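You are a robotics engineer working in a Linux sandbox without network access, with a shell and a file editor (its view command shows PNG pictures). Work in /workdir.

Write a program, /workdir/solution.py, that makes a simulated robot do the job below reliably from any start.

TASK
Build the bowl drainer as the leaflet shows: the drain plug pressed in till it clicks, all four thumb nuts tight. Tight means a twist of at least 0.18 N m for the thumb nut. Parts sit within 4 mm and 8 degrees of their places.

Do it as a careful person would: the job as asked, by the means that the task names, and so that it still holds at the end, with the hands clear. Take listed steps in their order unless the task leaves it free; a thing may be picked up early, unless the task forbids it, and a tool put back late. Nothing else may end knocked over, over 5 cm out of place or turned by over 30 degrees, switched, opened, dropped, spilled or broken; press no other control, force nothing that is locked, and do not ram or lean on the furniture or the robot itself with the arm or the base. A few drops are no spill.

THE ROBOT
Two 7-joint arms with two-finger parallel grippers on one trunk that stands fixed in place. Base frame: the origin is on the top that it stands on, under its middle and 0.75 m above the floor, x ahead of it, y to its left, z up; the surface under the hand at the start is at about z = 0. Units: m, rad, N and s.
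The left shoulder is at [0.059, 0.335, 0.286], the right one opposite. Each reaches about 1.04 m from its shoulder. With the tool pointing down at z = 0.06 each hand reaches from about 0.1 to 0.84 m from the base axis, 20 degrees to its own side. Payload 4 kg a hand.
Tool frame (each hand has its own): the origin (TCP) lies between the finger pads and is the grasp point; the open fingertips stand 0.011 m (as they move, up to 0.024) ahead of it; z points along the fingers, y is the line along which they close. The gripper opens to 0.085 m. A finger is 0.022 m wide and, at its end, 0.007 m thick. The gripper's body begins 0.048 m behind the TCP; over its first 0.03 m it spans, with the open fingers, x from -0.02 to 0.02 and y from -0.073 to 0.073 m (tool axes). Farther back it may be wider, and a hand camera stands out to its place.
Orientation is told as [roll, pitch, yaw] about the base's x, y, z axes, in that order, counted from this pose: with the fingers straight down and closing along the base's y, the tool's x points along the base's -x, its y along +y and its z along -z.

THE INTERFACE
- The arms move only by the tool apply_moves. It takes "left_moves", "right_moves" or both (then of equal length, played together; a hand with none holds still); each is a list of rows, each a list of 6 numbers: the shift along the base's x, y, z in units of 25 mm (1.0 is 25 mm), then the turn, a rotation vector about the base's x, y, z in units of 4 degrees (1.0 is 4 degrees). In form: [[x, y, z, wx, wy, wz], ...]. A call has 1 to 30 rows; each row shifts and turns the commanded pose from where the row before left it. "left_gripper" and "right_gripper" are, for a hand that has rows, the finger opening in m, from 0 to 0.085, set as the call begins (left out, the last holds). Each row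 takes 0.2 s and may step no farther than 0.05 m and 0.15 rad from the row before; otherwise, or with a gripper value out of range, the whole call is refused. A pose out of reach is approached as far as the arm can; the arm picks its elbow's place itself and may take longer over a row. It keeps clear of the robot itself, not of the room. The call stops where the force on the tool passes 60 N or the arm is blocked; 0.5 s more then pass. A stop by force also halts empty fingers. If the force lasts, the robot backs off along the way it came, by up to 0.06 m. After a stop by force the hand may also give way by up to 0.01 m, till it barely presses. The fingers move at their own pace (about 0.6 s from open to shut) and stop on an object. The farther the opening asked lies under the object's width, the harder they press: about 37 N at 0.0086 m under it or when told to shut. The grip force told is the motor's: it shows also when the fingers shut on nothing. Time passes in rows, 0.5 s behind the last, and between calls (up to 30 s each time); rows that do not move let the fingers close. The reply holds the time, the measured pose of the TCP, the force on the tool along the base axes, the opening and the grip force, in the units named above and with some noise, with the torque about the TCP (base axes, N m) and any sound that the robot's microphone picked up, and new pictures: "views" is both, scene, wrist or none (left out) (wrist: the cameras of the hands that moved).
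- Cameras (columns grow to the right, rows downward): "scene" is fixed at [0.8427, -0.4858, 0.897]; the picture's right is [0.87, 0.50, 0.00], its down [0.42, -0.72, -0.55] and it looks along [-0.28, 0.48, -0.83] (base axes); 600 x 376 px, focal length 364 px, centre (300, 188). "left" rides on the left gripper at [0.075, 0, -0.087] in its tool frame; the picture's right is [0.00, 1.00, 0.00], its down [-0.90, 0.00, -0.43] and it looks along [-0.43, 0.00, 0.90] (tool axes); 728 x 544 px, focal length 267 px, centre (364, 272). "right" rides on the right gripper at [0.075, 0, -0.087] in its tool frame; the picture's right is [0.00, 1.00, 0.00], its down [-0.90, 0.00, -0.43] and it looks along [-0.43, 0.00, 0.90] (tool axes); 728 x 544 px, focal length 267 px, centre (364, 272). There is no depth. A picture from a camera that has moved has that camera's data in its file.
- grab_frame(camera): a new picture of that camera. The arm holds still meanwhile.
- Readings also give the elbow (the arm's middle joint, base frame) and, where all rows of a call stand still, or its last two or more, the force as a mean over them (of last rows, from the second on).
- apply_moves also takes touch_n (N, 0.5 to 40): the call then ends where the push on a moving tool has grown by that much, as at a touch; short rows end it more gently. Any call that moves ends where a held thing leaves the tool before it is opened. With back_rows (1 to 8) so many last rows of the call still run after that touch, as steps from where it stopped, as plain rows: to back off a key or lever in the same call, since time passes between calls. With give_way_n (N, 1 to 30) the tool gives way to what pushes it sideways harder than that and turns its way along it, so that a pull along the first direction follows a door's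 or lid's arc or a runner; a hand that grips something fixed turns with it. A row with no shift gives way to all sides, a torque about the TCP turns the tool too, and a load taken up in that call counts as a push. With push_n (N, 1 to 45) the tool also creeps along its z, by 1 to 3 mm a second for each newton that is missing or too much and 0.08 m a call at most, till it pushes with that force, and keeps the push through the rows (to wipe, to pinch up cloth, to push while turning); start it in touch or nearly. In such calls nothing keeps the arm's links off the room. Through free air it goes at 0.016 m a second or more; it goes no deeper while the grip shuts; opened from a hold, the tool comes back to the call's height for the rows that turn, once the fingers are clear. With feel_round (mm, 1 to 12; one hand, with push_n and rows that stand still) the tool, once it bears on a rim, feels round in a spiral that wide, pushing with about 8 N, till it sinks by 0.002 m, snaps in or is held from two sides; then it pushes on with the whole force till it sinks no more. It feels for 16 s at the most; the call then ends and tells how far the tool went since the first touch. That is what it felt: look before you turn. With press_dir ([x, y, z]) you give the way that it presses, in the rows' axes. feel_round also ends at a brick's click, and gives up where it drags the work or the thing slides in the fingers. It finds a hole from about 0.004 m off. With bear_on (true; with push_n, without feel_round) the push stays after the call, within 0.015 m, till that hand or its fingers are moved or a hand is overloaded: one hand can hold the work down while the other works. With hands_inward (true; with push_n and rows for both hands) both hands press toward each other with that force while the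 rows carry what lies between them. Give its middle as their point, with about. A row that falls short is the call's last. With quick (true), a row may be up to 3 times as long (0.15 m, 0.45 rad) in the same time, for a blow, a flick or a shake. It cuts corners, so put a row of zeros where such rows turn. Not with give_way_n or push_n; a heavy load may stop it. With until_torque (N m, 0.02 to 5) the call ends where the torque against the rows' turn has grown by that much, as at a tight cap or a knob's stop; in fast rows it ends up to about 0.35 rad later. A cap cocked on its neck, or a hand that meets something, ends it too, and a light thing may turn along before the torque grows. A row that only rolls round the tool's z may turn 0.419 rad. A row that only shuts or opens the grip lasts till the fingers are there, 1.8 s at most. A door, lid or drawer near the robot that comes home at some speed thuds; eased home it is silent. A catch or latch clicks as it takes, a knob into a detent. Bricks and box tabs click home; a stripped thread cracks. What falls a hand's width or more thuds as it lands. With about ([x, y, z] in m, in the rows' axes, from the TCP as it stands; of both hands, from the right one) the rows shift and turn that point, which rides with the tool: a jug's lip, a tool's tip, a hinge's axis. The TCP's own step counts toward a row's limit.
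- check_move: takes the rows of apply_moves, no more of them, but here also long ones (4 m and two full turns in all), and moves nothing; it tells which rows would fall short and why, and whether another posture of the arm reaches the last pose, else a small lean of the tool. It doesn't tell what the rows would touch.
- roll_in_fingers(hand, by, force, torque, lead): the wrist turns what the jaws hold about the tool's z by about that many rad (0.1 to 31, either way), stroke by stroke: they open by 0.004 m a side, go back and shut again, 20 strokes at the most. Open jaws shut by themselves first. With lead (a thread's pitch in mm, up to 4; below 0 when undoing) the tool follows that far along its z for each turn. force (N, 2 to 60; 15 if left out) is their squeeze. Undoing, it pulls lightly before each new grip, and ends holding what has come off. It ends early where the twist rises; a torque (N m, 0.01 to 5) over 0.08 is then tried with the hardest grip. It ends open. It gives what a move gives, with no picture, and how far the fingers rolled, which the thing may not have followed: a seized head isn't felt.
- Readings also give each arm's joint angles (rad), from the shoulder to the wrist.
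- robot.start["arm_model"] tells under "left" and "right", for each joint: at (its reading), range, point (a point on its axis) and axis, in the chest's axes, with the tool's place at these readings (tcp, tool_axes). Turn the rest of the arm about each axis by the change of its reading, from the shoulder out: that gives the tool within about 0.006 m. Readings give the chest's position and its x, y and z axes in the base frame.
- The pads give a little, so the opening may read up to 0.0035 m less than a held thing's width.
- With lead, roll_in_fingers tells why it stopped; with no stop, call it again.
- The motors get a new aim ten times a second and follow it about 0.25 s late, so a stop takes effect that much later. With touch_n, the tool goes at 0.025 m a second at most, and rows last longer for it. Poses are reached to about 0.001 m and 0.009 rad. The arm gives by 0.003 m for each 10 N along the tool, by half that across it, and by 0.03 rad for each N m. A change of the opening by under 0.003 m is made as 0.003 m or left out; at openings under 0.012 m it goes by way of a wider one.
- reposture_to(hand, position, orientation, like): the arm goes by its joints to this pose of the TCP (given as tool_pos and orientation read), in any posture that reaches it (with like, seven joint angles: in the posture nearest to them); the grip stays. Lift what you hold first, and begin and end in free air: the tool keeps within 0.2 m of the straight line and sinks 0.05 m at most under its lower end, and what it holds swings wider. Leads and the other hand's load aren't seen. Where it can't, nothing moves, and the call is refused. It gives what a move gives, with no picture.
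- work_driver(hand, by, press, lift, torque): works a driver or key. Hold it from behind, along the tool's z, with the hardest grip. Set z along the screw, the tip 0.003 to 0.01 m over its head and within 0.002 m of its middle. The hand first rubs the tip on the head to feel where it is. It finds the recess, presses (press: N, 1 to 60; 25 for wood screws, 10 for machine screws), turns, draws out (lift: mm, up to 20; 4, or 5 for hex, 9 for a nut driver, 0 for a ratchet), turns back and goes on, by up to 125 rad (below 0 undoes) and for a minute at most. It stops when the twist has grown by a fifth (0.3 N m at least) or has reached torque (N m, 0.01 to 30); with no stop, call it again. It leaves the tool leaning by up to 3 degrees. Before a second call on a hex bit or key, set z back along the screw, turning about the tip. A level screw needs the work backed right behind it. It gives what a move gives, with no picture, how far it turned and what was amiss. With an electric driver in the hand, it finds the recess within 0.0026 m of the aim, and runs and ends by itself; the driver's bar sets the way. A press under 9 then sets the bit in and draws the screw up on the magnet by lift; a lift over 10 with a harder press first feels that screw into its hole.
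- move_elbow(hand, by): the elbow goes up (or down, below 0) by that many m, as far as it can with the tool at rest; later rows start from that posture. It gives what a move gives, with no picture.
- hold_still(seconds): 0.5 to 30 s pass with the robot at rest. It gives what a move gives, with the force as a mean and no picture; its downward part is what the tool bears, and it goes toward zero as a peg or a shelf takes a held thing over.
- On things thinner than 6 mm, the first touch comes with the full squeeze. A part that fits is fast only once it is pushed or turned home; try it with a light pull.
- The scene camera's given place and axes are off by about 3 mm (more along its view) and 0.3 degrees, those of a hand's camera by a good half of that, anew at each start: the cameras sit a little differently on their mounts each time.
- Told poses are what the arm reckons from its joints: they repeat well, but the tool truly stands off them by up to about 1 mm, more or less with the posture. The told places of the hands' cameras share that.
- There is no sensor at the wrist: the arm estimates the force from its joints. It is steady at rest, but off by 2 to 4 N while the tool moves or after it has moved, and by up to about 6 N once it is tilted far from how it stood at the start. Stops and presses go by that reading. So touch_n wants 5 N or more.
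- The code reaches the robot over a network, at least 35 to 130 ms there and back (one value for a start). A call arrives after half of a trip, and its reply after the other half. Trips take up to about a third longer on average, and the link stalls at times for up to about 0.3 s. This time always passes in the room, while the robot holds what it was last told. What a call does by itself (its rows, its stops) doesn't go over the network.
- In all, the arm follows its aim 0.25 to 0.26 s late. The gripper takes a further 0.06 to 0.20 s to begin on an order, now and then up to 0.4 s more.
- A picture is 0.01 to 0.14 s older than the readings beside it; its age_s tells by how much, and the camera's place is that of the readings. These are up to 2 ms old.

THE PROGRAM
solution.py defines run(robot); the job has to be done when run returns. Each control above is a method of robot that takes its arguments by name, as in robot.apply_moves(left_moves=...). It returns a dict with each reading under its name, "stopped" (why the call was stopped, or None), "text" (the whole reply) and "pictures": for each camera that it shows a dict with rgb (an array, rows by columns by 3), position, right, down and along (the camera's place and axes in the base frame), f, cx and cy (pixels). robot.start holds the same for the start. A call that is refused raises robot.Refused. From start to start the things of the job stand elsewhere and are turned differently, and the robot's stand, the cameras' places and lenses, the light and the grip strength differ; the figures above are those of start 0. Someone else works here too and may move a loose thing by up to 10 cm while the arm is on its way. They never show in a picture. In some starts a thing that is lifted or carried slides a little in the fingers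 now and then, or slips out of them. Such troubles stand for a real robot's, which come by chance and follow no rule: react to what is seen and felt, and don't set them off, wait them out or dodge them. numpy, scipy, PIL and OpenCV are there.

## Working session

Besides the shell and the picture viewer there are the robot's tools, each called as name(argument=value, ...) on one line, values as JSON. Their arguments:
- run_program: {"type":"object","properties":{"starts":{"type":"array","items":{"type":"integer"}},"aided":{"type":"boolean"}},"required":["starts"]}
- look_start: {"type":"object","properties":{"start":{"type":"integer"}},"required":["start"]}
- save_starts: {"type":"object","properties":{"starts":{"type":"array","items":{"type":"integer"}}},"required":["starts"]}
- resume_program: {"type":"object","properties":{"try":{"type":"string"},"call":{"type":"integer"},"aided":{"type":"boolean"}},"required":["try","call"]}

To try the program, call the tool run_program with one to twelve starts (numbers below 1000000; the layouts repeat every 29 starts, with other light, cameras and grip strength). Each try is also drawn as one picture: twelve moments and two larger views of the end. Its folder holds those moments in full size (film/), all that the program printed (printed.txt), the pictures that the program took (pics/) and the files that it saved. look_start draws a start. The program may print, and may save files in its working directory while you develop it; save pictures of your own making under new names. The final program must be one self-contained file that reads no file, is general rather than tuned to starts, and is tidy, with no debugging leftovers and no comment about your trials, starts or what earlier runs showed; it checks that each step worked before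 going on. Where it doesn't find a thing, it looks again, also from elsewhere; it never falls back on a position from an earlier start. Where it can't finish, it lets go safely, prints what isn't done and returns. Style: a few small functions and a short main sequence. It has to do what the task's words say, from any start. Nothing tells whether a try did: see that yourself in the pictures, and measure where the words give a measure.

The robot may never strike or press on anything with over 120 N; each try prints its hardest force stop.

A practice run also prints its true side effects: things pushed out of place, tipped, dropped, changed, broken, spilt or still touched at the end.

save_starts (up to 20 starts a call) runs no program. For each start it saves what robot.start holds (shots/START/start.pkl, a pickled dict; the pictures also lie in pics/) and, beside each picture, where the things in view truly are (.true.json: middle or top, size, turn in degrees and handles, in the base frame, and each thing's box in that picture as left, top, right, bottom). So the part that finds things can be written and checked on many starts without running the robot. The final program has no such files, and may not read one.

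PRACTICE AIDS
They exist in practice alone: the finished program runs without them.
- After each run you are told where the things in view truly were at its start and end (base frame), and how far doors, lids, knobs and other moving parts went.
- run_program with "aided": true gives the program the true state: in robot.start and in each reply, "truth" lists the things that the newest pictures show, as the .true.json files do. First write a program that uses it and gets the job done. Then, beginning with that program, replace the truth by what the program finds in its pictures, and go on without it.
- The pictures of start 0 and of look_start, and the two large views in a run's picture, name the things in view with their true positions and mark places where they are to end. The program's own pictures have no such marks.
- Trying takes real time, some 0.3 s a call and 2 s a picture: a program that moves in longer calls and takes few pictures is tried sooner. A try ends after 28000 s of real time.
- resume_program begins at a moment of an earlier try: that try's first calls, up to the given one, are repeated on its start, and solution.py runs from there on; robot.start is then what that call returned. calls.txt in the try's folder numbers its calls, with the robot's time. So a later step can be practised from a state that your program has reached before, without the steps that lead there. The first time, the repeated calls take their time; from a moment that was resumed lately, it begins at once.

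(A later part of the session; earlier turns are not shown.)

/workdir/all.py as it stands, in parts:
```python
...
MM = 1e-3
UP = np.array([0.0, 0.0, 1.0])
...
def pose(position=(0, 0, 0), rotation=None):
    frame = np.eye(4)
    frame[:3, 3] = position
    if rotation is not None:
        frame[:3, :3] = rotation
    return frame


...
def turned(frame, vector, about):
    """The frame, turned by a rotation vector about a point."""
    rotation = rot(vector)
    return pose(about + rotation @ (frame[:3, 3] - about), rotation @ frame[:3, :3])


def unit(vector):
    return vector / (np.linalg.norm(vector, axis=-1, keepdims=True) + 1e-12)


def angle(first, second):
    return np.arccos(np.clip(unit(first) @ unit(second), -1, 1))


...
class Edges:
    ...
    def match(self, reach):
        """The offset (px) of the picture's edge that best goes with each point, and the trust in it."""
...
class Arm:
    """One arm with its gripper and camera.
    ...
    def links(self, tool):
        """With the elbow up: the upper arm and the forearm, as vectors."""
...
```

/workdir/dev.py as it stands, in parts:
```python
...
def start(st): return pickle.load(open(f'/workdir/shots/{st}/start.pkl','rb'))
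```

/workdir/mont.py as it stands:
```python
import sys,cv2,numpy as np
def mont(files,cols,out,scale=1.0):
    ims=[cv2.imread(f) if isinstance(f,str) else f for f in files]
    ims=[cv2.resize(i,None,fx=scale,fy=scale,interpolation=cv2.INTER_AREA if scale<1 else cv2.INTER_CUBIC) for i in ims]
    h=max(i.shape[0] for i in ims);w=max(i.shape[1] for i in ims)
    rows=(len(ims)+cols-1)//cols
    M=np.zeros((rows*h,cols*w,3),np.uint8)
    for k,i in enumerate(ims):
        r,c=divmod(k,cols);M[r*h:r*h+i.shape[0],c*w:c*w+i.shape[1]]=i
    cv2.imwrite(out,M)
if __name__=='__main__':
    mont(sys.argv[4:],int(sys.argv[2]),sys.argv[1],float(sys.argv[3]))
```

```bash
cd /workdir && cat > jl.sh <<'E'
# joints log: jl.sh file from to
awk -v a=$2 -v b=$3 '/^#/{n=substr($1,2)+0} n>=a&&n<=b' $1 | grep -E "^#|=====|Once|short" | sed -E "s/hardest press of base, trunk or arm so far: [0-9]+ N \| stops so far: [0-9]+//; s/stopped in row [0-9]+ \((left|right) hand\): the force on the tool changed by as much as was asked/TOUCH/; s/_moves//; s/'//g; s/\[[0-9.]+\+[0-9.]+s\] //; s/apply //; s/(left|right) hand out of reach, approached as far as the arm can/OOR/; s/\(1 is at the shoulder\)//; s/(left|right)_gripper/g/; s/, views: wrist/ V/; s/ t[0-9.]+//; s/hand: //" | cut -c1-230
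E
sh jl.sh runs/009_start0/printed.txt 34 50; echo ...; sh jl.sh runs/009_start0/printed.txt 84 137
```

```text
#34 {right: 5, g: 0.085}   @ p[594, 68, 78] q[0.46, 1.13, -0.56, 0.82, 0.53, 1.3, 0.66] sw30 lee105
#35 move_ {right, by: 0.0271}   @ p[594, 68, 78] q[0.64, 1.07, 0.0, 0.83, 0.0, 1.25, 0.9] sw1 lee104
#36 {right: 3 V}   @ p[594, 70, 78] q[0.64, 1.07, 0.0, 0.82, 0.0, 1.25, 0.89] sw1 lee104
#37 {right: 1, g: 0.03}   @ p[593, 71, 78] q[0.64, 1.06, 0.0, 0.84, -0.0, 1.23, 0.89] sw2 lee105
#38 {right: 11, touch_n: 9}   @ p[595, 71, 32] q[0.64, 1.13, -0.0, 0.85, 0.0, 1.17, 0.89] sw2 lee97
#39 {right: 1, g: 0.0055}   @ p[595, 71, 32] q[0.64, 1.13, -0.0, 0.85, 0.0, 1.16, 0.9] sw2 lee97
#40 {right: 18}   @ p[638, 143, 62] q[-0.15, 1.5, -1.14, 1.48, -0.9, -0.04, 0.76] sw68 lee114
#41 move_ {right, by: 0.1592}  OOR: row 1 @ p[638, 143, 62] q[-0.13, 1.48, -1.1, 1.48, -0.07, -0.02, -0.1] sw65 lee114
#42 {right: 3 V}   @ p[638, 143, 62] q[-0.14, 1.48, -1.1, 1.48, -0.06, -0.03, -0.1] sw65 lee114
#43 {right: 15, touch_n: 6} TOUCH  @ p[637, 143, 34] q[-0.14, 1.54, -1.1, 1.46, -0.03, -0.04, -0.07] sw67 lee108
#44 {right: 1, g: 0.0255}   @ p[637, 143, 35] q[-0.14, 1.54, -1.11, 1.46, -0.03, -0.04, -0.07] sw67 lee108
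#45 {right: 8 V}   @ p[624, 104, 99] q[-0.23, 1.38, -1.11, 1.61, -0.08, -0.03, -0.12] sw63 lee128
===== upset thumb nut 0.0 3.3437450941721147 real 335 call 45
#46 move_ {right, by: 0.1511}  OOR: row 1 @ p[624, 105, 100] q[0.1, 1.06, -0.39, 1.62, 1.32, -0.6, -1.97] sw21 lee128
#47 {right: 23}   @ p[411, -615, 360] q[-0.65, 0.33, 0.06, 1.28, -0.02, 1.52, -2.44] sw-1 lee185
#48 {right: 2}   @ p[410, -615, 359] q[-0.65, 0.33, 0.06, 1.29, -0.02, 1.52, -2.44] sw-1 lee185
#49 {left: 17, g: 0.085}   @ p[479, 399, 73] q[-0.54, 1.0, -0.1, 1.35, -0.38, 1.44, -0.51] sw-6 lee155
#50 {left: 3 V}   @ p[478, 401, 69] q[-0.55, 1.01, -0.1, 1.35, -0.38, 1.44, -0.5] sw-6 lee155
...
#84 {left: 4 V}   @ p[603, 100, 58] q[0.56, 0.92, 0.32, 1.27, -0.3, 1.01, -0.19] sw14 lee123
===== upset thumb nut 0.0 3.064723223962755 real 537 call 84
#85 {left: 14, g: 0.085}   @ p[603, 118, 69] q[0.08, 0.96, 0.17, 1.5, -1.11, 1.1, -0.8] sw7 lee137
#86 {left: 3 V}   @ p[603, 117, 65] q[0.08, 0.97, 0.16, 1.49, -1.11, 1.1, -0.79] sw7 lee137
#87 {left: 1, g: 0.04}   @ p[604, 117, 64] q[0.08, 0.99, 0.17, 1.42, -1.05, 1.16, -0.8] sw7 lee137
#88 {left: 8, touch_n: 9}   @ p[604, 117, 34] q[0.08, 1.05, 0.16, 1.41, -1.07, 1.13, -0.76] sw7 lee136
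#89 {left: 1, g: 0.0162}   @ p[604, 117, 34] q[0.08, 1.05, 0.16, 1.41, -1.07, 1.13, -0.76] sw7 lee136
#90 {left: 27} stopped in row 7 (left hand): the held thing left the tool  @ p[609, 102, 60] q[0.07, 1.03, 0.09, 1.34, -0.96, 1.16, -0.28] sw3 lee135
Once more, as the thumb nut slipped out of the fingers.
#91 {left: 9, g: 0.085}   @ p[571, 80, 113] q[0.69, 0.81, 0.45, 1.34, -0.37, 1.08, -0.71] sw18 lee126
#92 move_ {left, by: 0.0177}   @ p[570, 81, 113] q[0.67, 0.81, 0.41, 1.33, -0.33, 1.07, -0.74] sw16 lee126
#93 {left: 3 V}   @ p[570, 81, 113] q[0.67, 0.81, 0.41, 1.33, -0.33, 1.07, -0.74] sw16 lee126
===== upset thumb nut 0.0 3.6985819326779126 real 578 call 93
#94 move_ {left, by: 0.0161}   @ p[570, 80, 113] q[0.64, 0.8, 0.36, 1.33, -0.29, 1.06, -0.77] sw14 lee126
#95 {left: 28, g: 0.085}   @ p[592, 92, 100] q[1.36, 1.02, 1.14, 2.06, 1.01, -0.4, 1.23] sw51 lee125
#96 move_ {left, by: 0.1166}  OOR: row 1 @ p[593, 91, 100] q[1.02, 0.75, 0.54, 2.05, -0.58, -0.24, 3.02] sw20 lee125
#97 {left: 4 V}   @ p[592, 92, 56] q[1.0, 0.86, 0.5, 2.06, -0.46, -0.35, 2.85] sw20 lee119
#98 {left: 1, g: 0.04}   @ p[592, 92, 56] q[0.87, 0.82, 0.39, 2.09, -0.29, -0.42, 2.85] sw15 lee122
#99 {left: 6, touch_n: 9}   @ p[592, 93, 33] q[0.94, 0.91, 0.48, 2.09, -0.17, -0.46, 2.66] sw20 lee118
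#100 {left: 1, g: 0.0162}   @ p[592, 93, 33] q[0.94, 0.91, 0.48, 2.09, -0.17, -0.46, 2.66] sw20 lee118
#101 move_ {left, by: 0.028}   @ p[592, 93, 34] q[0.78, 0.87, 0.25, 2.09, -0.44, -0.52, 3.02] sw10 lee118
#102 {left: 30}  OOR: row 25 (row 25: joint 5, 7 at its end ; short by 0.002 m and 0.14 rad) @ p[629, 60, 59] q[-0.07, 0.97, -0.53, 1.46, 3.05, -0.56, 3.07] sw-25 lee130
#103 {left: 8}  OOR: row 1 (row 1: joint 5, 7 at its end ; short by 0.002 m and 0.14 rad) @ p[630, 59, 59] q[-0.07, 0.97, -0.52, 1.46, 3.05, -0.56, 3.07] sw-25 lee130
   short d[-22.  21.   5.] r[19.7 46.8 96.2] F [ 0.  -0.2  0.3] M [ 150.   70. -100.] gap 25.5 j7 3.07
#104 {left: 11}   @ p[629, 58, 360] q[0.01, 0.63, -0.47, 0.99, 2.97, -1.28, 2.87] sw-19 lee138
#105 {left: 28 V}  OOR: row 3 (row 3: joint 5, 7 at its end ; short by 0.002 m and 0.14 rad) @ p[632, 55, 361] q[-0.04, 0.7, -0.61, 0.91, 3.06, -1.35, 3.06] sw-27 lee137
   short d[-19.9  17.8 306.9] r[20.6 40.  84.2] F [ 0.3 -1.5 -0.8] M [ 180.   80. -120.] gap 25.5 j7 3.06
Once more, as the left arm does not get there.
#106 move_ {left, by: 0.0244}  OOR: row 1 @ p[632, 55, 361] q[-0.04, 0.7, -0.61, 0.91, 3.06, -1.35, 3.06] sw-26 lee137
#107 {left: 30}  OOR: row 2 (row 2: joint 5, 7 at its end ; short by 0.036 m and 0.035 rad) @ p[631, 55, 350] q[-0.04, 0.71, -0.61, 0.94, 3.05, -1.32, 3.07] sw-26 lee137
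   short d[ 39.4 -38.4 295. ] r[  74.4  -56.2 -153.2] F [-0.5 -1.7 -1. ] M [ 290. -140.  -40.] gap 25.5 j7 3.07
#108 {left: 1}   @ p[632, 54, 360] q[-0.04, 0.7, -0.6, 0.91, 3.05, -1.34, 3.06] sw-26 lee137
#109 move_ {left, by: 0.0236}  OOR: row 1 @ p[631, 54, 360] q[-0.04, 0.7, -0.6, 0.91, 3.05, -1.35, 3.06] sw-26 lee137
#110 {left: 30}   @ p[591, 93, 220] q[1.21, 0.51, 0.84, 2.01, 2.36, -0.06, 0.29] sw23 lee138
#111 {left: 8 V}   @ p[591, 93, 56] q[0.72, 0.8, 0.16, 2.1, 2.59, 0.52, 0.04] sw6 lee121
#112 {left: 10, touch_n: 6}   @ p[593, 93, 34] q[0.7, 0.86, 0.13, 2.08, 2.6, 0.55, 0.02] sw5 lee118
#113 {left: 1, g: 0.0365}   @ p[592, 93, 31] q[0.7, 0.86, 0.13, 2.08, 2.6, 0.56, 0.02] sw5 lee118
#114 {left: 5 V}   @ p[592, 93, 60] q[0.71, 0.79, 0.16, 2.09, 2.56, 0.49, 0.07] sw5 lee122
===== upset thumb nut 0.0 2.416541212146499 real 699 call 114
#115 {left: 7, g: 0.085} stopped in row 7 (left hand): the arm was blocked (upper arm on something outside) the left upper arm leant on something, up to 53 N |  @ p[596, 78, 63] q[1.47, 1.4, 1.4, 1.65, 2.16, -0.72, -0.67] sw76 lee
Once more, as the left arm was stopped: stopped in row 7 (left hand): the arm was blocked (upper arm on something outside); the commanded pose is now the measured one.
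===== upset drain plug -0.06 4.171098623699555 real 704 call 115
#116 move_ {left, by: 0.2021}  OOR: row 1 | the left upper arm leant on something, up to 46 N |  @ p[596, 78, 63] q[1.32, 1.11, 0.94, 1.65, 3.0, -0.48, -1.32] sw45 lee108
#117 {left: 20, g: 0.085}   @ p[537, 394, 151] q[-0.43, 1.08, 0.26, 1.12, 2.3, -1.87, -0.54] sw12 lee157
#118 {left: 6 V}   @ p[536, 395, 53] q[-0.44, 1.25, 0.26, 1.09, 2.29, -1.77, -0.45] sw13 lee157
#119 {left: 1, g: 0.042}   @ p[536, 394, 52] q[-0.45, 1.21, 0.26, 1.2, 2.24, -1.7, -0.44] sw13 lee158
#120 {left: 6, touch_n: 9}   @ p[536, 395, 31] q[-0.46, 1.25, 0.26, 1.18, 2.22, -1.68, -0.43] sw13 lee158
#121 {left: 1, g: 0.0196}   @ p[536, 395, 31] q[-0.46, 1.25, 0.26, 1.18, 2.22, -1.68, -0.43] sw13 lee158
#122 {left: 24}  OOR: row 20 (row 20: joint 7 at its end ; short by 0.018 m and 0.14 rad) |  @ p[622, 119, 70] q[0.47, 1.3, 1.12, 1.12, 1.6, -1.85, -3.06] sw59 lee133
   short d[-28.3  85.1  14.7] r[-15.9 -21.7 -29.6] F [ 1.4 -0.3  0.4] M [ 190.  170. -210.] gap 27.5 j7 -3.06
#123 {left: 10}  OOR: row 1 (row 1: joint 7 at its end ; short by 0.022 m and 0.0 rad) |  @ p[622, 118, 77] q[0.46, 1.26, 1.08, 1.11, 1.64, -1.83, -3.06] sw57 lee133
#124 move_ {left, by: 0.0928}  OOR: row 1 |  @ p[622, 118, 77] q[0.46, 1.26, 1.08, 1.11, 1.64, -1.83, -3.06] sw57 lee133
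#125 {left: 8 V}  OOR: row 1 (row 1: joint 7 at its end ; short by 0.015 m and 0.122 rad) |  @ p[622, 118, 77] q[0.46, 1.26, 1.08, 1.11, 1.64, -1.83, -3.06] sw57 lee133
   short d[-28.1  84.1  22.3] r[-15.9 -22.  -29.9] F [ 0.5 -1.3 -1.1] M [ -60.   80. -170.] gap 27.5 j7 -3.06
Once more, as the left arm does not get there.
#126 move_ {left, by: 0.0929}  OOR: row 1 |  @ p[622, 118, 77] q[0.46, 1.26, 1.08, 1.11, 1.64, -1.83, -3.06] sw57 lee133
#127 {left: 18}   @ p[536, 396, 55] q[-0.39, 1.22, 0.4, 1.2, 2.14, -1.77, -0.39] sw20 lee158
#128 move_ {left, by: 0.0242}   @ p[535, 396, 56] q[-0.5, 1.2, 0.16, 1.2, 2.3, -1.66, -0.48] sw8 lee158
#129 {left: 3 V}   @ p[535, 394, 49] q[-0.51, 1.21, 0.16, 1.2, 2.3, -1.65, -0.47] sw7 lee158
#130 {left: 8, touch_n: 6}   @ p[536, 396, 31] q[-0.51, 1.25, 0.16, 1.17, 2.3, -1.65, -0.46] sw8 lee158
#131 {left: 1, g: 0.0385}   @ p[536, 396, 31] q[-0.51, 1.25, 0.16, 1.17, 2.3, -1.65, -0.47] sw8 lee158
#132 {left: 4 V}   @ p[535, 396, 54] q[-0.5, 1.21, 0.16, 1.19, 2.3, -1.67, -0.48] sw8 lee158
===== upset drain plug -0.06 2.400583215046552 real 788 call 132
#133 {left: 29, g: 0.085}  OOR: row 26 (row 26: joint 7 at its end ; short by 0.0 m and 0.122 rad) |  @ p[527, 389, 93] q[0.07, 1.11, 1.16, 1.93, 1.6, -1.81, -3.06] sw55 lee159
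   short d[ 2.3 -0.   0.1] r[  9.6 -16.4 -26.5] F [-0.7 -1.3  0.5] M [400. 100. -60.] gap 84.7 j7 -3.06
#134 {left: 9}  OOR: row 1 (row 1: joint 7 at its end ; short by 0.025 m and 0.0 rad) |  @ p[526, 388, 98] q[0.07, 1.09, 1.14, 1.94, 1.61, -1.78, -3.06] sw53 lee159
#135 repos {left}   @ p[524, 389, 360] q[-0.25, 0.27, 0.47, 1.69, -0.93, 1.38, -1.26] sw8 lee156
#136 {left: 15 V}   @ p[525, 388, 49] q[-0.41, 0.85, 0.3, 2.02, -1.43, 1.02, -0.37] sw12 lee159
#137 {left: 1, g: 0.042}   @ p[525, 389, 49] q[-0.41, 0.85, 0.3, 2.02, -1.43, 1.02, -0.36] sw11 lee159
```

```bash
cd /workdir && sh jl.sh runs/009_start0/printed.txt 176 184; echo; sh jl.sh runs/009_start4/printed.txt 22 40; python3 - <<'E'
from lib import *
S=start(0);m=S['arm_model']['left']
np.set_printoptions(precision=3,suppress=True)
for k in m: print(k,np.array(m[k]))
E
```

```text
#176 {right: 4, g: 0.0}   @ p[510, 125, 80] q[0.87, 1.0, 0.21, 1.0, -0.2, 1.17, -0.16] sw-9 lee111
#177 {right: 2}   @ p[509, 125, 78] q[0.88, 0.99, 0.21, 1.01, -0.2, 1.15, -0.15] sw-9 lee112
#178 {right: 5, touch_n: 7} TOUCH  @ p[509, 125, 69] q[0.88, 1.0, 0.21, 1.01, -0.19, 1.14, -0.16] sw-9 lee109
#179 {right: 10, push_n: 42}   @ p[513, 129, 68] q[0.87, 1.01, 0.21, 1.01, -0.19, 1.13, -0.15] sw-9 lee109
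#180 {right: 3}   @ p[513, 129, 69] q[0.87, 1.01, 0.2, 1.0, -0.19, 1.13, -0.16] sw-8 lee109
===== upset spoon holder 0.0 3.644389843623311 real 1119 call 180
#181 {right: 28}   @ p[406, -620, 344] q[0.03, 0.53, 1.28, 1.36, -0.52, 1.6, -1.97] sw-39 lee185
   short d[ -3.6  -5.2 -16.2] r[ 0.2 -0.7 -0.5] F [-0.7  0.2 -0.3] M [-110.   40. -100.] gap 0.0 j7 -1.97
#182 {right: 1}   @ p[407, -620, 360] q[0.03, 0.52, 1.28, 1.32, -0.51, 1.64, -1.98] sw-39 lee185
#183 repos {right}   @ p[410, -615, 360] q[-0.59, 0.33, 0.16, 1.28, -0.06, 1.53, -2.41] sw-3 lee185
#184 {right: 2}   @ p[410, -615, 360] q[-0.58, 0.33, 0.16, 1.29, -0.04, 1.52, -2.42] sw-3 lee185

#22 {right: 3 V}   @ p[312, 226, 191] q[1.15, 0.81, 0.02, 1.0, -0.01, 1.33, -0.61] sw2 lee137
#23 {right: 6, g: 0.085}   @ p[198, 113, 191] q[1.25, 0.48, -0.01, 1.62, 0.0, 1.04, -0.74] sw2 lee165
#24 {right: 3 V}   @ p[199, 114, 192] q[1.26, 0.48, -0.01, 1.62, 0.0, 1.04, -0.75] sw2 lee165
===== upset wire hoop -0.07 10.954244567504837 real 199 call 24
#25 {right: 16, g: 0.085}  OOR: row 16 (row 16: the arm would meet the other arm; short by 0.001 m and 0.07 rad) @ p[208, 95, 116] q[1.48, 0.92, -0.2, 1.38, 0.65, 1.51, 0.44] sw11 lee144
#26 {right: 3 V}  OOR: row 2 (row 2: the arm would meet the other arm; short by 0.013 m and 0.0 rad) @ p[210, 95, 116] q[1.78, 0.93, 0.35, 1.4, 0.34, 1.37, 0.76] sw-14 lee143
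   short d[ 0.2 -0.2 13.4] r[ 0.2 -0.2  0.1] F [-0.5 -0.1  1. ] M [ 20.  90. 190.] gap 85.3 j7 0.76
Once more, as the right arm does not get there.
===== upset wire hoop -0.07 10.954244567504837 real 243 call 26
#27 {right: 2, g: 0.085}  OOR: row 2 (row 2: the arm would meet the other arm; short by 0.013 m and 0.0 rad) @ p[210, 95, 116] q[1.78, 0.93, 0.34, 1.4, 0.34, 1.37, 0.76] sw-14 lee144
#28 {right: 3 V}  OOR: row 2 (row 2: the arm would meet the other arm; short by 0.013 m and 0.0 rad) @ p[210, 95, 116] q[1.78, 0.93, 0.34, 1.4, 0.34, 1.37, 0.76] sw-14 lee144
   short d[ 0.3 -0.2 13.6] r[ 0.3 -0.2  0.1] F [-0.5 -0.1  1. ] M [ 20.  80. 190.] gap 85.3 j7 0.76
Once more, as the right arm does not get there.
===== upset wire hoop -0.07 10.954244567504837 real 248 call 28
#29 {right: 2, g: 0.085}  OOR: row 2 (row 2: the arm would meet the other arm; short by 0.014 m and 0.0 rad) @ p[210, 95, 116] q[1.78, 0.93, 0.34, 1.4, 0.34, 1.37, 0.76] sw-14 lee144
#30 {right: 3 V}  OOR: row 2 (row 2: the arm would meet the other arm; short by 0.014 m and 0.0 rad) @ p[210, 95, 116] q[1.78, 0.93, 0.34, 1.4, 0.34, 1.37, 0.76] sw-14 lee144
   short d[ 0.3 -0.2 13.6] r[ 0.3 -0.2  0.1] F [-0.5  0.2  0.8] M [-30.  80. 170.] gap 85.3 j7 0.76
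Once more, as the right arm does not get there.
===== upset drain plug -0.06 4.845752396806371 real 253 call 30
#31 {right: 30}   @ p[301, -234, 320] q[1.86, -0.28, 0.74, 2.07, 0.6, 1.43, -1.43] sw19 lee195
#32 {right: 22} stopped in row 11 (right hand): the arm was blocked (upper arm on something outside) the right upper arm leant on something, up to 41 N |  @ p[345, -387, 321] q[1.43, -0.5, 0.92, 2.03, 0.64, 1.4, -2.04] sw41 lee194
Once more, as the right arm was stopped: stopped in row 11 (right hand): the arm was blocked (upper arm on something outside); the commanded pose is now the measured one.
===== upset drain plug -0.06 4.845752396806371 real 265 call 32
#33 {right: 2}  the right upper arm leant on something, up to 27 N |  @ p[345, -386, 360] q[1.42, -0.5, 0.85, 1.92, 0.61, 1.52, -2.01] sw42 lee194
#34 repos {right} stopped (right hand): the arm was blocked (upper arm on something outside) the right upper arm leant on something, up to 50 N |  | stopped (right hand): the arm was blocked (upper arm on something outside); the c
#35 move_ {right, by: 0.048}  the right upper arm leant on something, up to 6 N |  @ p[344, -383, 363] q[0.7, -0.27, 0.52, 1.9, 0.34, 1.32, -1.61] sw14 lee194
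#36 {right: 14}   @ p[406, -614, 360] q[-0.03, 0.44, 1.08, 1.32, -0.39, 1.6, -2.09] sw-31 lee186
#37 move_ {right, by: 0.0314}   @ p[406, -614, 360] q[-0.27, 0.35, 0.64, 1.32, -0.21, 1.54, -2.26] sw-15 lee186
#38 {right: 2}   @ p[407, -614, 360] q[-0.27, 0.36, 0.64, 1.31, -0.21, 1.55, -2.27] sw-16 lee185
#39 {left: 30, g: 0.085}   @ p[409, 368, 119] q[-0.81, 0.91, -0.56, 1.6, -0.1, 1.33, 1.19] sw-26 lee434
#40 {left: 9, g: 0.085}   @ p[410, 292, 70] q[-0.9, 1.31, -0.93, 1.57, 0.12, 1.28, 2.12] sw-52 lee434
at [-0.099  0.246 -0.616  1.558  0.143  1.384  2.611]
range [[-3.054  3.054]
 [-2.199  2.199]
 [-3.054  3.054]
 [ 0.035  2.531]
 [-3.054  3.054]
 [-2.042  2.042]
 [-3.054  3.054]]
point [[ 0.06   0.33  -0.128]
 [ 0.059  0.335  0.   ]
 [ 0.11   0.347  0.204]
 [ 0.158  0.346  0.409]
 [ 0.331  0.237  0.371]
 [ 0.421  0.184  0.351]
 [ 0.421  0.184  0.184]]
axis [[ 0.     0.    -1.   ]
 [-0.098  0.995  0.   ]
 [ 0.242  0.024  0.97 ]
 [ 0.478  0.867 -0.141]
 [ 0.848 -0.497 -0.186]
 [ 0.506  0.863 -0.   ]
 [ 0.    -0.    -1.   ]]
slides [False False False False False False False]
tcp [0.421 0.184 0.042]
tool_axes [[-1.  0.  0.]
 [ 0.  1. -0.]
 [ 0. -0. -1.]]
```

```bash
cd /workdir && for r in 008_start14 008_start7; do grep -A4 "  pressed" runs/$r/printed.txt | grep -E "^#|pressed" | sed -E "s/hardest press of base, trunk or arm so far: [0-9]+ N \| stops so far: [0-9]+//; s/_moves//; s/'//g; s/\[[0-9.]+\+[0-9.]+s\] //; s/apply //; s/(left|right)_gripper/g/; s/, views: wrist/ V/; s/ t[0-9.]+//; s/ q\[.*//; s/ r\[[^]]*\]//; s/ M \[.*//" | cut -c1-70 | awk '/pressed/{printf "\n"} {printf "%s | ", $0}' | cut -c1-220 | head -9; done; grep -B3 "  pressed" runs/008_start14/printed.txt | grep push_n | sed -E "s/.*(push_n': [0-9]+).*(p\[[^]]*\]).*/\1 \2/" | head -8;  grep -B3 "  pressed"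 runs/008_start7/printed.txt | grep push_n | sed -E "s/.*(push_n': [0-9]+).*(p\[[^]]*\]).*/\1 \2/" | head -8; sed -n 170,186p runs/009_start0/calls.txt | cut -c1-260
```

```text
   pressed d[ 0.  -0.1 -0.5] F [-4.2 -1.7 14.3] | #34 {right: 2, g: 0.0249 V}   @ p[528, -156, 41] | #35 {right: 4 V}   @ p[528, -156, 62] | 
   pressed d[ 0.1  0.  -0.2] F [-5.3  0.9 14.4] | #46 {right: 2, g: 0.0249 V}   @ p[565, -193, 42] | #47 {right: 8 V}   @ p[565, -192, 121] | 
   pressed d[ 0.3 -0.  -0.4] F [-6.3 -0.5 15.5] | #58 {right: 2, g: 0.0249 V}   @ p[602, -230, 41] | #59 {right: 8 V}   @ p[602, -230, 120] | 
   pressed d[ 1.7  1.8 -0.7] F [-9.  -5.4 34.5] | #74 {right: 2, g: 0.0379 V}   @ p[486, -48, 50] | #75 {right: 5 V}   @ p[485, -49, 65] | 
   pressed d[ 0.2  0.6 -0.2] F [-2.  -1.3 14.6] | #88 {right: 2, g: 0.0631 V}   @ p[430, -103, 82] | #89 {right: 6 V}   @ p[428, -103, 122] | 
   pressed d[ 0.5  0.4 -0.7] F [-2.2 -1.3 14.9] | #101 {right: 2, g: 0.0139 V}   @ p[448, -103, 110] | #102 {right: 4 V}   @ p[448, -104, 122] | 
   pressed d[ 0.2  1.2 -1.5] F [-1.9 -2.4 14.5] | #115 {right: 2, g: 0.0237 V}   @ p[464, -177, 112] | #116 {right: 4 V}   @ p[463, -177, 117] | 
   pressed d[ 0.2  0.2 -0.3] F [-4.4 -0.9 14.8] | #129 {right: 2, g: 0.0237 V}   @ p[670, -237, 113] | #130 {right: 4 V}   @ p[669, -237, 115] | 

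   pressed d[0.4 0.1 0.5] F [-3.6  3.1 15.6] | #37 {left: 2, g: 0.025 V}   @ p[467, 17, 42] | #38 {left: 5 V}   @ p[467, 17, 66] | 
   pressed d[ 0.6 -0.4  0.5] F [-3.9  1.7 14.4] | #49 {left: 2, g: 0.025 V}   @ p[467, -36, 41] | #50 {left: 8 V}   @ p[467, -35, 118] | 
   pressed d[ 0.5  0.4 -0.2] F [-5.  -2.1 14.2] | #65 {right: 2, g: 0.025 V}   @ p[464, -87, 39] | #66 {right: 9 V}   @ p[464, -87, 121] | 
   pressed d[ 1.4 -1.  -2.5] F [-5.5  1.9 29.9] | #80 {left: 2, g: 0.0382 V}   @ p[509, 122, 49] | #81 {left: 4 V}   @ p[507, 124, 54] | 
   pressed d[ 2.  -0.8  0.1] F [-3.8  1.7 14.4] | #94 {left: 2, g: 0.0629 V}   @ p[429, 122, 81] | #95 {left: 6 V}   @ p[430, 122, 121] | 
   pressed d[ 0.1 -0.   0.2] F [-1.9  0.2 14.2] | #106 {left: 2, g: 0.0138 V}   @ p[441, 109, 110] | #107 {left: 4 V}   @ p[442, 109, 120] | 
   pressed d[ 0.7 -0.4 -0.3] F [-0.1 -0.7 13.8] | #120 {left: 2, g: 0.0237 V}   @ p[401, 91, 112] | #121 {left: 4 V}   @ p[400, 91, 120] | 
   pressed d[ 0.7 -0.5 -0.6] F [ 0.5 -1.3 15. ] | #134 {left: 2, g: 0.0237 V}   @ p[529, 90, 113] | #135 {left: 4 V}   @ p[528, 91, 117] | 
push_n': 15 p[528, -156, 41]
push_n': 15 p[565, -193, 42]
push_n': 15 p[602, -230, 41]
push_n': 35 p[487, -48, 50]
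push_n': 15 p[430, -103, 82]
push_n': 15 p[430, -103, 82]
push_n': 15 p[449, -103, 110]
push_n': 15 p[463, -177, 113]
push_n': 15 p[467, 17, 42]
push_n': 15 p[467, -36, 41]
push_n': 15 p[464, -87, 39]
push_n': 35 p[508, 122, 49]
push_n': 15 p[430, 122, 82]
push_n': 15 p[430, 122, 81]
push_n': 15 p[441, 109, 110]
push_n': 15 p[401, 91, 112]
170 469.7 s apply_moves
171 471.5 s apply_moves
172 473.6 s apply_moves
173 475.1 s apply_moves
174 477.1 s apply_moves
175 478.5 s apply_moves
176 480.9 s apply_moves
177 481.9 s apply_moves
178 483.5 s apply_moves
179 486.1 s apply_moves
180 487.2 s apply_moves
181 493.9 s apply_moves
182 494.6 s apply_moves
183 498.3 s reposture_to
184 499.2 s apply_moves
185 503.9 s apply_moves
186 505.8 s apply_moves
```

```bash
cd /workdir && grep -h REFUSED runs/009_start0/printed.txt | sed -E 's/.*\}//' | cut -c1-300; cat > t26.py <<'E'
from lib import *
import re
np.set_printoptions(precision=2,suppress=True,linewidth=200)
def fk(m,q):
    T=np.eye(4)
    for a,p,q0,x in zip(m['axis'],m['point'],m['at'],q): T=T@turned(np.eye(4),np.array(a)*(x-q0),np.array(p))
    return T@pose(m['tcp'],np.array(m['tool_axes']).T)
def rows(R):
    st=int(R.split('start')[1]);S=start(st%29)
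    class Rb: start=S
    A={d:Arm(Rb,d) for d in('left','right')}
    for l in open(f'runs/{R}/printed.txt'):
        m=re.match(r"#(\d+) .*?(left|right).*@ p(\[.*?\]) q(\[.*?\]) sw(-?\d+)",l)
        if m:
            d=m[2];q=eval(m[4]);T=fk(S['arm_model'][d],q);T[:3,3]=np.array(eval(m[3]))*MM
            yield int(m[1]),A[d],T,q,int(m[5]),l
def model(a,T):
    up,f=a.links(T);f=unit(f);z=T[:3,2];q5=angle(z-f*(z@f),f*f[2]-UP)
    return angle(z,f),q5,np.arcsin(unit(up)@unit((up+f*a.fore)*[1,1,0]))
if __name__=='__main__':
  for R in sys.argv[1:]:
    print(R);last=None
    for n,a,T,q,sw,l in rows(R):
        b,q5,lean=model(a,T);w=T[:3,3]-a.hand*T[:3,2];other=np.linalg.norm((w-a.shoulder*[1,-1,1])[:2])
        if (b<.7 or abs(sw)>48 or lean<.15 or other<.27 or q5>1.6 or q[1]<.1) and (last is None or n-last[0]>6 or abs(b-last[1])>.15):
            last=n,b;print('  #%d %s'%(n,a.side[0]),(T[:3,3]*1000).round(),'tilt %.0f bend %.2f q5 %.2f lean %.2f other %.2f'%(np.degrees(angle(T[:3,2],-UP)),b,q5,lean,other),'sw',sw,q)
E
python3 t26.py 009_start0 009_start4 008_start14 008_start7 007_start4 007_start6
```

```text
 it found no way there; nothing moved
 it found no way there; nothing moved
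 it found no way there; nothing moved
009_start0
  #40 r [638. 143.  62.] tilt 64 bend 0.83 q5 1.99 lean 1.12 other 0.67 sw 68 [-0.15, 1.5, -1.14, 1.48, -0.9, -0.04, 0.76]
  #54 l [631.  36.  53.] tilt 45 bend 1.44 q5 0.75 lean 1.25 other 0.88 sw -50 [-0.1, 1.39, -0.88, 0.78, 0.1, 1.32, 1.78]
  #95 l [592.  92. 100.] tilt 45 bend 0.51 q5 2.04 lean 0.70 other 0.53 sw 51 [1.36, 1.02, 1.14, 2.06, 1.01, -0.4, 1.23]
  #110 l [591.  93. 220.] tilt 45 bend 0.35 q5 1.50 lean 0.42 other 0.55 sw 23 [1.21, 0.51, 0.84, 2.01, 2.36, -0.06, 0.29]
  #111 l [591.  93.  56.] tilt 45 bend 0.58 q5 2.46 lean 0.80 other 0.55 sw 6 [0.72, 0.8, 0.16, 2.1, 2.59, 0.52, 0.04]
  #115 l [596.  78.  63.] tilt 44 bend 0.83 q5 1.15 lean 0.91 other 0.47 sw 76 [1.47, 1.4, 1.4, 1.65, 2.16, -0.72, -0.67]
  #122 l [622. 119.  70.] tilt 39 bend 1.31 q5 0.67 lean 1.08 other 0.90 sw 59 [0.47, 1.3, 1.12, 1.12, 1.6, -1.85, -3.06]
  #133 l [527. 389.  93.] tilt 46 bend 0.94 q5 1.11 lean 0.77 other 0.98 sw 55 [0.07, 1.11, 1.16, 1.93, 1.6, -1.81, -3.06]
  #140 l [635.  36.  52.] tilt 48 bend 0.66 q5 1.70 lean 0.94 other 0.75 sw -3 [0.14, 0.94, -0.04, 1.72, -1.67, 0.64, 2.49]
  #149 r [ 593. -141.  121.] tilt 31 bend 1.28 q5 0.54 lean 0.90 other 0.86 sw 49 [-0.33, 1.11, -0.96, 1.18, 0.3, 1.22, 0.39]
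  #150 r [650.   4.  84.] tilt 41 bend 1.44 q5 0.71 lean 1.24 other 0.85 sw 71 [-0.05, 1.45, -1.23, 0.68, 0.5, 1.38, 1.52]
  #337 l [452. 303. 101.] tilt 0 bend 0.68 q5 0.00 lean 0.49 other 0.75 sw -10 [-0.16, 0.52, -0.31, 1.98, 0.24, 0.68, 2.32]
  #344 r [ 456. -304.  100.] tilt 0 bend 0.68 q5 0.00 lean 0.50 other 0.75 sw 11 [-0.19, 0.53, -0.35, 1.97, 0.28, 0.69, 2.29]
  #370 l [452. 398.  99.] tilt 1 bend 0.69 q5 0.01 lean 0.51 other 0.83 sw 6 [-0.0, 0.51, 0.23, 1.97, -0.17, 0.69, -2.28]
009_start4
  #23 r [198. 113. 191.] tilt 0 bend 1.04 q5 0.01 lean 0.49 other 0.26 sw 2 [1.25, 0.48, -0.01, 1.62, 0.0, 1.04, -0.74]
  #25 r [208.  95. 116.] tilt 44 bend 1.46 q5 0.53 lean 0.91 other 0.10 sw 11 [1.48, 0.92, -0.2, 1.38, 0.65, 1.51, 0.44]
  #31 r [ 301. -234.  320.] tilt 24 bend 1.28 q5 0.44 lean -0.16 other 0.51 sw 19 [1.86, -0.28, 0.74, 2.07, 0.6, 1.43, -1.43]
  #40 l [410. 292.  70.] tilt 60 bend 1.45 q5 0.60 lean 1.03 other 0.99 sw -52 [-0.9, 1.31, -0.93, 1.57, 0.12, 1.28, 2.12]
  #43 l [404. 266.  90.] tilt 26 bend 1.05 q5 0.31 lean 0.66 other 0.63 sw 50 [1.11, 0.97, 1.16, 1.85, -0.52, 1.14, -0.96]
  #66 l [391. 164.  91.] tilt 61 bend 1.48 q5 0.64 lean 1.01 other 0.87 sw -66 [-0.62, 1.4, -1.15, 1.56, 0.26, 1.3, 1.9]
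  #73 l [383. 158. 117.] tilt 0 bend 0.69 q5 0.00 lean 0.42 other 0.59 sw 11 [0.84, 0.44, 0.47, 2.06, -0.3, 0.71, 0.6]
  #122 r [312. 240. 109.] tilt 1 bend 1.17 q5 0.01 lean 0.92 other 0.27 sw 24 [0.95, 0.96, -0.47, 1.06, 0.42, 1.2, 0.17]
  #133 r [ 386. -381.  313.] tilt 1 bend 1.30 q5 0.01 lean 0.07 other 0.79 sw -2 [0.29, 0.06, 0.49, 1.78, -0.04, 1.31, -1.0]
  #141 l [213. 199.  39.] tilt 24 bend 0.69 q5 0.03 lean 0.63 other 0.51 sw -10 [0.56, 0.66, -0.25, 2.24, 0.24, 0.7, -0.21]
  #143 l [378. 136.  48.] tilt 65 bend 1.76 q5 0.45 lean 1.25 other 0.81 sw -62 [-0.24, 1.52, -1.04, 1.19, 0.3, 1.7, 2.16]
  #149 l [392. 151. 113.] tilt 0 bend 0.68 q5 0.00 lean 0.44 other 0.59 sw 0 [0.51, 0.44, 0.03, 2.02, -0.02, 0.68, 2.15]
  #156 l [273.  87. 112.] tilt 0 bend 0.60 q5 0.01 lean 0.36 other 0.48 sw -1 [0.85, 0.35, 0.01, 2.19, -0.02, 0.6, 1.79]
  #166 l [392. 153. 113.] tilt 0 bend 0.69 q5 0.00 lean 0.45 other 0.59 sw 1 [0.54, 0.44, 0.07, 2.03, -0.05, 0.68, 2.18]
  #176 l [393. 154. 114.] tilt 0 bend 0.68 q5 0.01 lean 0.44 other 0.59 sw 2 [0.54, 0.43, 0.09, 2.03, -0.07, 0.68, 2.2]
  #186 l [393. 154. 113.] tilt 0 bend 0.68 q5 0.00 lean 0.44 other 0.59 sw 2 [0.57, 0.44, 0.11, 2.02, -0.07, 0.68, 2.21]
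  #196 l [393. 154. 114.] tilt 0 bend 0.70 q5 0.00 lean 0.44 other 0.59 sw 2 [0.55, 0.44, 0.09, 2.03, -0.06, 0.68, 2.2]
  #230 r [ 383. -243.  314.] tilt 0 bend 1.30 q5 0.01 lean 0.08 other 0.66 sw -1 [0.43, 0.07, 0.19, 1.77, -0.02, 1.3, -1.61]
008_start14
  #27 r [328. -20.  35.] tilt 0 bend 0.52 q5 0.00 lean 0.66 other 0.44 sw 10 [0.68, 0.68, -0.25, 1.96, 0.31, 0.54, -0.36]
  #37 r [292.  15.  57.] tilt 0 bend 0.59 q5 0.00 lean 0.62 other 0.39 sw 10 [0.79, 0.64, -0.27, 1.94, 0.29, 0.6, -0.39]
  #49 r [363. -55.  66.] tilt 0 bend 0.60 q5 0.00 lean 0.59 other 0.49 sw 9 [0.56, 0.61, -0.24, 1.95, 0.24, 0.61, -0.24]
  #86 r [ 430. -103.   82.] tilt 0 bend 0.67 q5 0.00 lean 0.59 other 0.57 sw 9 [0.38, 0.61, -0.25, 1.86, 0.22, 0.69, 0.02]
  #123 r [ 670. -236.  157.] tilt 55 bend 0.76 q5 1.72 lean 0.71 other 0.86 sw 48 [-0.81, 1.03, -1.04, 1.86, -0.08, 0.03, -1.94]
  #130 r [ 669. -237.  115.] tilt 55 bend 0.78 q5 1.83 lean 0.80 other 0.86 sw 10 [-0.35, 0.83, -0.23, 1.89, -1.79, 0.63, -0.47]
  #224 r [ 447. -161.  190.] tilt 0 bend 0.98 q5 0.01 lean 0.39 other 0.63 sw 72 [-0.37, 1.04, -1.63, 1.74, 1.04, 1.54, 1.58]
  #249 r [539. -71. 190.] tilt 0 bend 1.17 q5 0.00 lean 0.65 other 0.63 sw 56 [-0.04, 0.97, -1.23, 1.29, 0.9, 1.46, 1.78]
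  #283 r [654. -55.  48.] tilt 1 bend 1.16 q5 0.00 lean 1.08 other 0.71 sw -50 [0.77, 1.21, 0.97, 0.94, -0.91, 1.36, 0.78]
  #296 r [ 595. -311.  190.] tilt 0 bend 1.15 q5 0.00 lean 0.62 other 0.84 sw 56 [-0.52, 0.96, -1.24, 1.33, 0.9, 1.45, 1.62]
008_start7
  #4 r [ 407. -213.  351.] tilt 0 bend 1.45 q5 0.00 lean 0.15 other 0.65 sw 15 [-0.41, 0.23, -0.92, 1.56, 0.18, 1.45, 2.63]
  #30 l [421. 306.  36.] tilt 10 bend 0.69 q5 0.04 lean 0.67 other 0.77 sw 6 [0.17, 0.68, 0.18, 1.96, -0.21, 0.7, 0.08]
  #42 l [421. 254.  35.] tilt 10 bend 0.69 q5 0.06 lean 0.68 other 0.72 sw 4 [0.27, 0.68, 0.13, 1.94, -0.18, 0.7, -0.0]
  #62 r [463. -87.  54.] tilt 0 bend 0.69 q5 0.01 lean 0.71 other 0.59 sw 12 [0.35, 0.73, -0.29, 1.74, 0.29, 0.71, -0.78]
  #80 l [509. 122.  49.] tilt 1 bend 0.70 q5 0.00 lean 0.74 other 0.64 sw -13 [0.25, 0.77, -0.3, 1.67, 0.31, 0.73, 0.09]
  #92 l [430. 122.  82.] tilt 0 bend 0.66 q5 0.00 lean 0.58 other 0.59 sw -4 [0.43, 0.58, -0.11, 1.9, 0.1, 0.66, -0.59]
  #167 r [ 452. -311.   76.] tilt 1 bend 0.61 q5 0.02 lean 0.55 other 0.76 sw 3 [0.0, 0.55, -0.06, 2.0, 0.04, 0.6, -0.05]
  #233 l [529.  66. 189.] tilt 0 bend 1.17 q5 0.00 lean 0.65 other 0.62 sw 61 [1.13, 0.97, 1.38, 1.37, -0.94, 1.53, -1.59]
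  #254 l [400.  69. 190.] tilt 0 bend 0.99 q5 0.00 lean 0.41 other 0.53 sw 64 [1.5, 0.92, 1.6, 1.78, -0.93, 1.47, -1.56]
  #264 l [482. 380.  48.] tilt 0 bend 0.59 q5 0.00 lean 0.65 other 0.83 sw -1 [-0.13, 0.65, -0.0, 1.92, 0.0, 0.58, 0.34]
  #279 l [451. 173.  44.] tilt 0 bend 0.57 q5 0.00 lean 0.66 other 0.64 sw 10 [0.6, 0.66, 0.32, 1.94, -0.35, 0.6, -1.84]
  #304 l [ 399. -142.  188.] tilt 1 bend 1.24 q5 0.01 lean 0.74 other 0.39 sw 64 [1.48, 1.03, 1.36, 1.19, -0.99, 1.58, -1.89]
007_start4
007_start6
```

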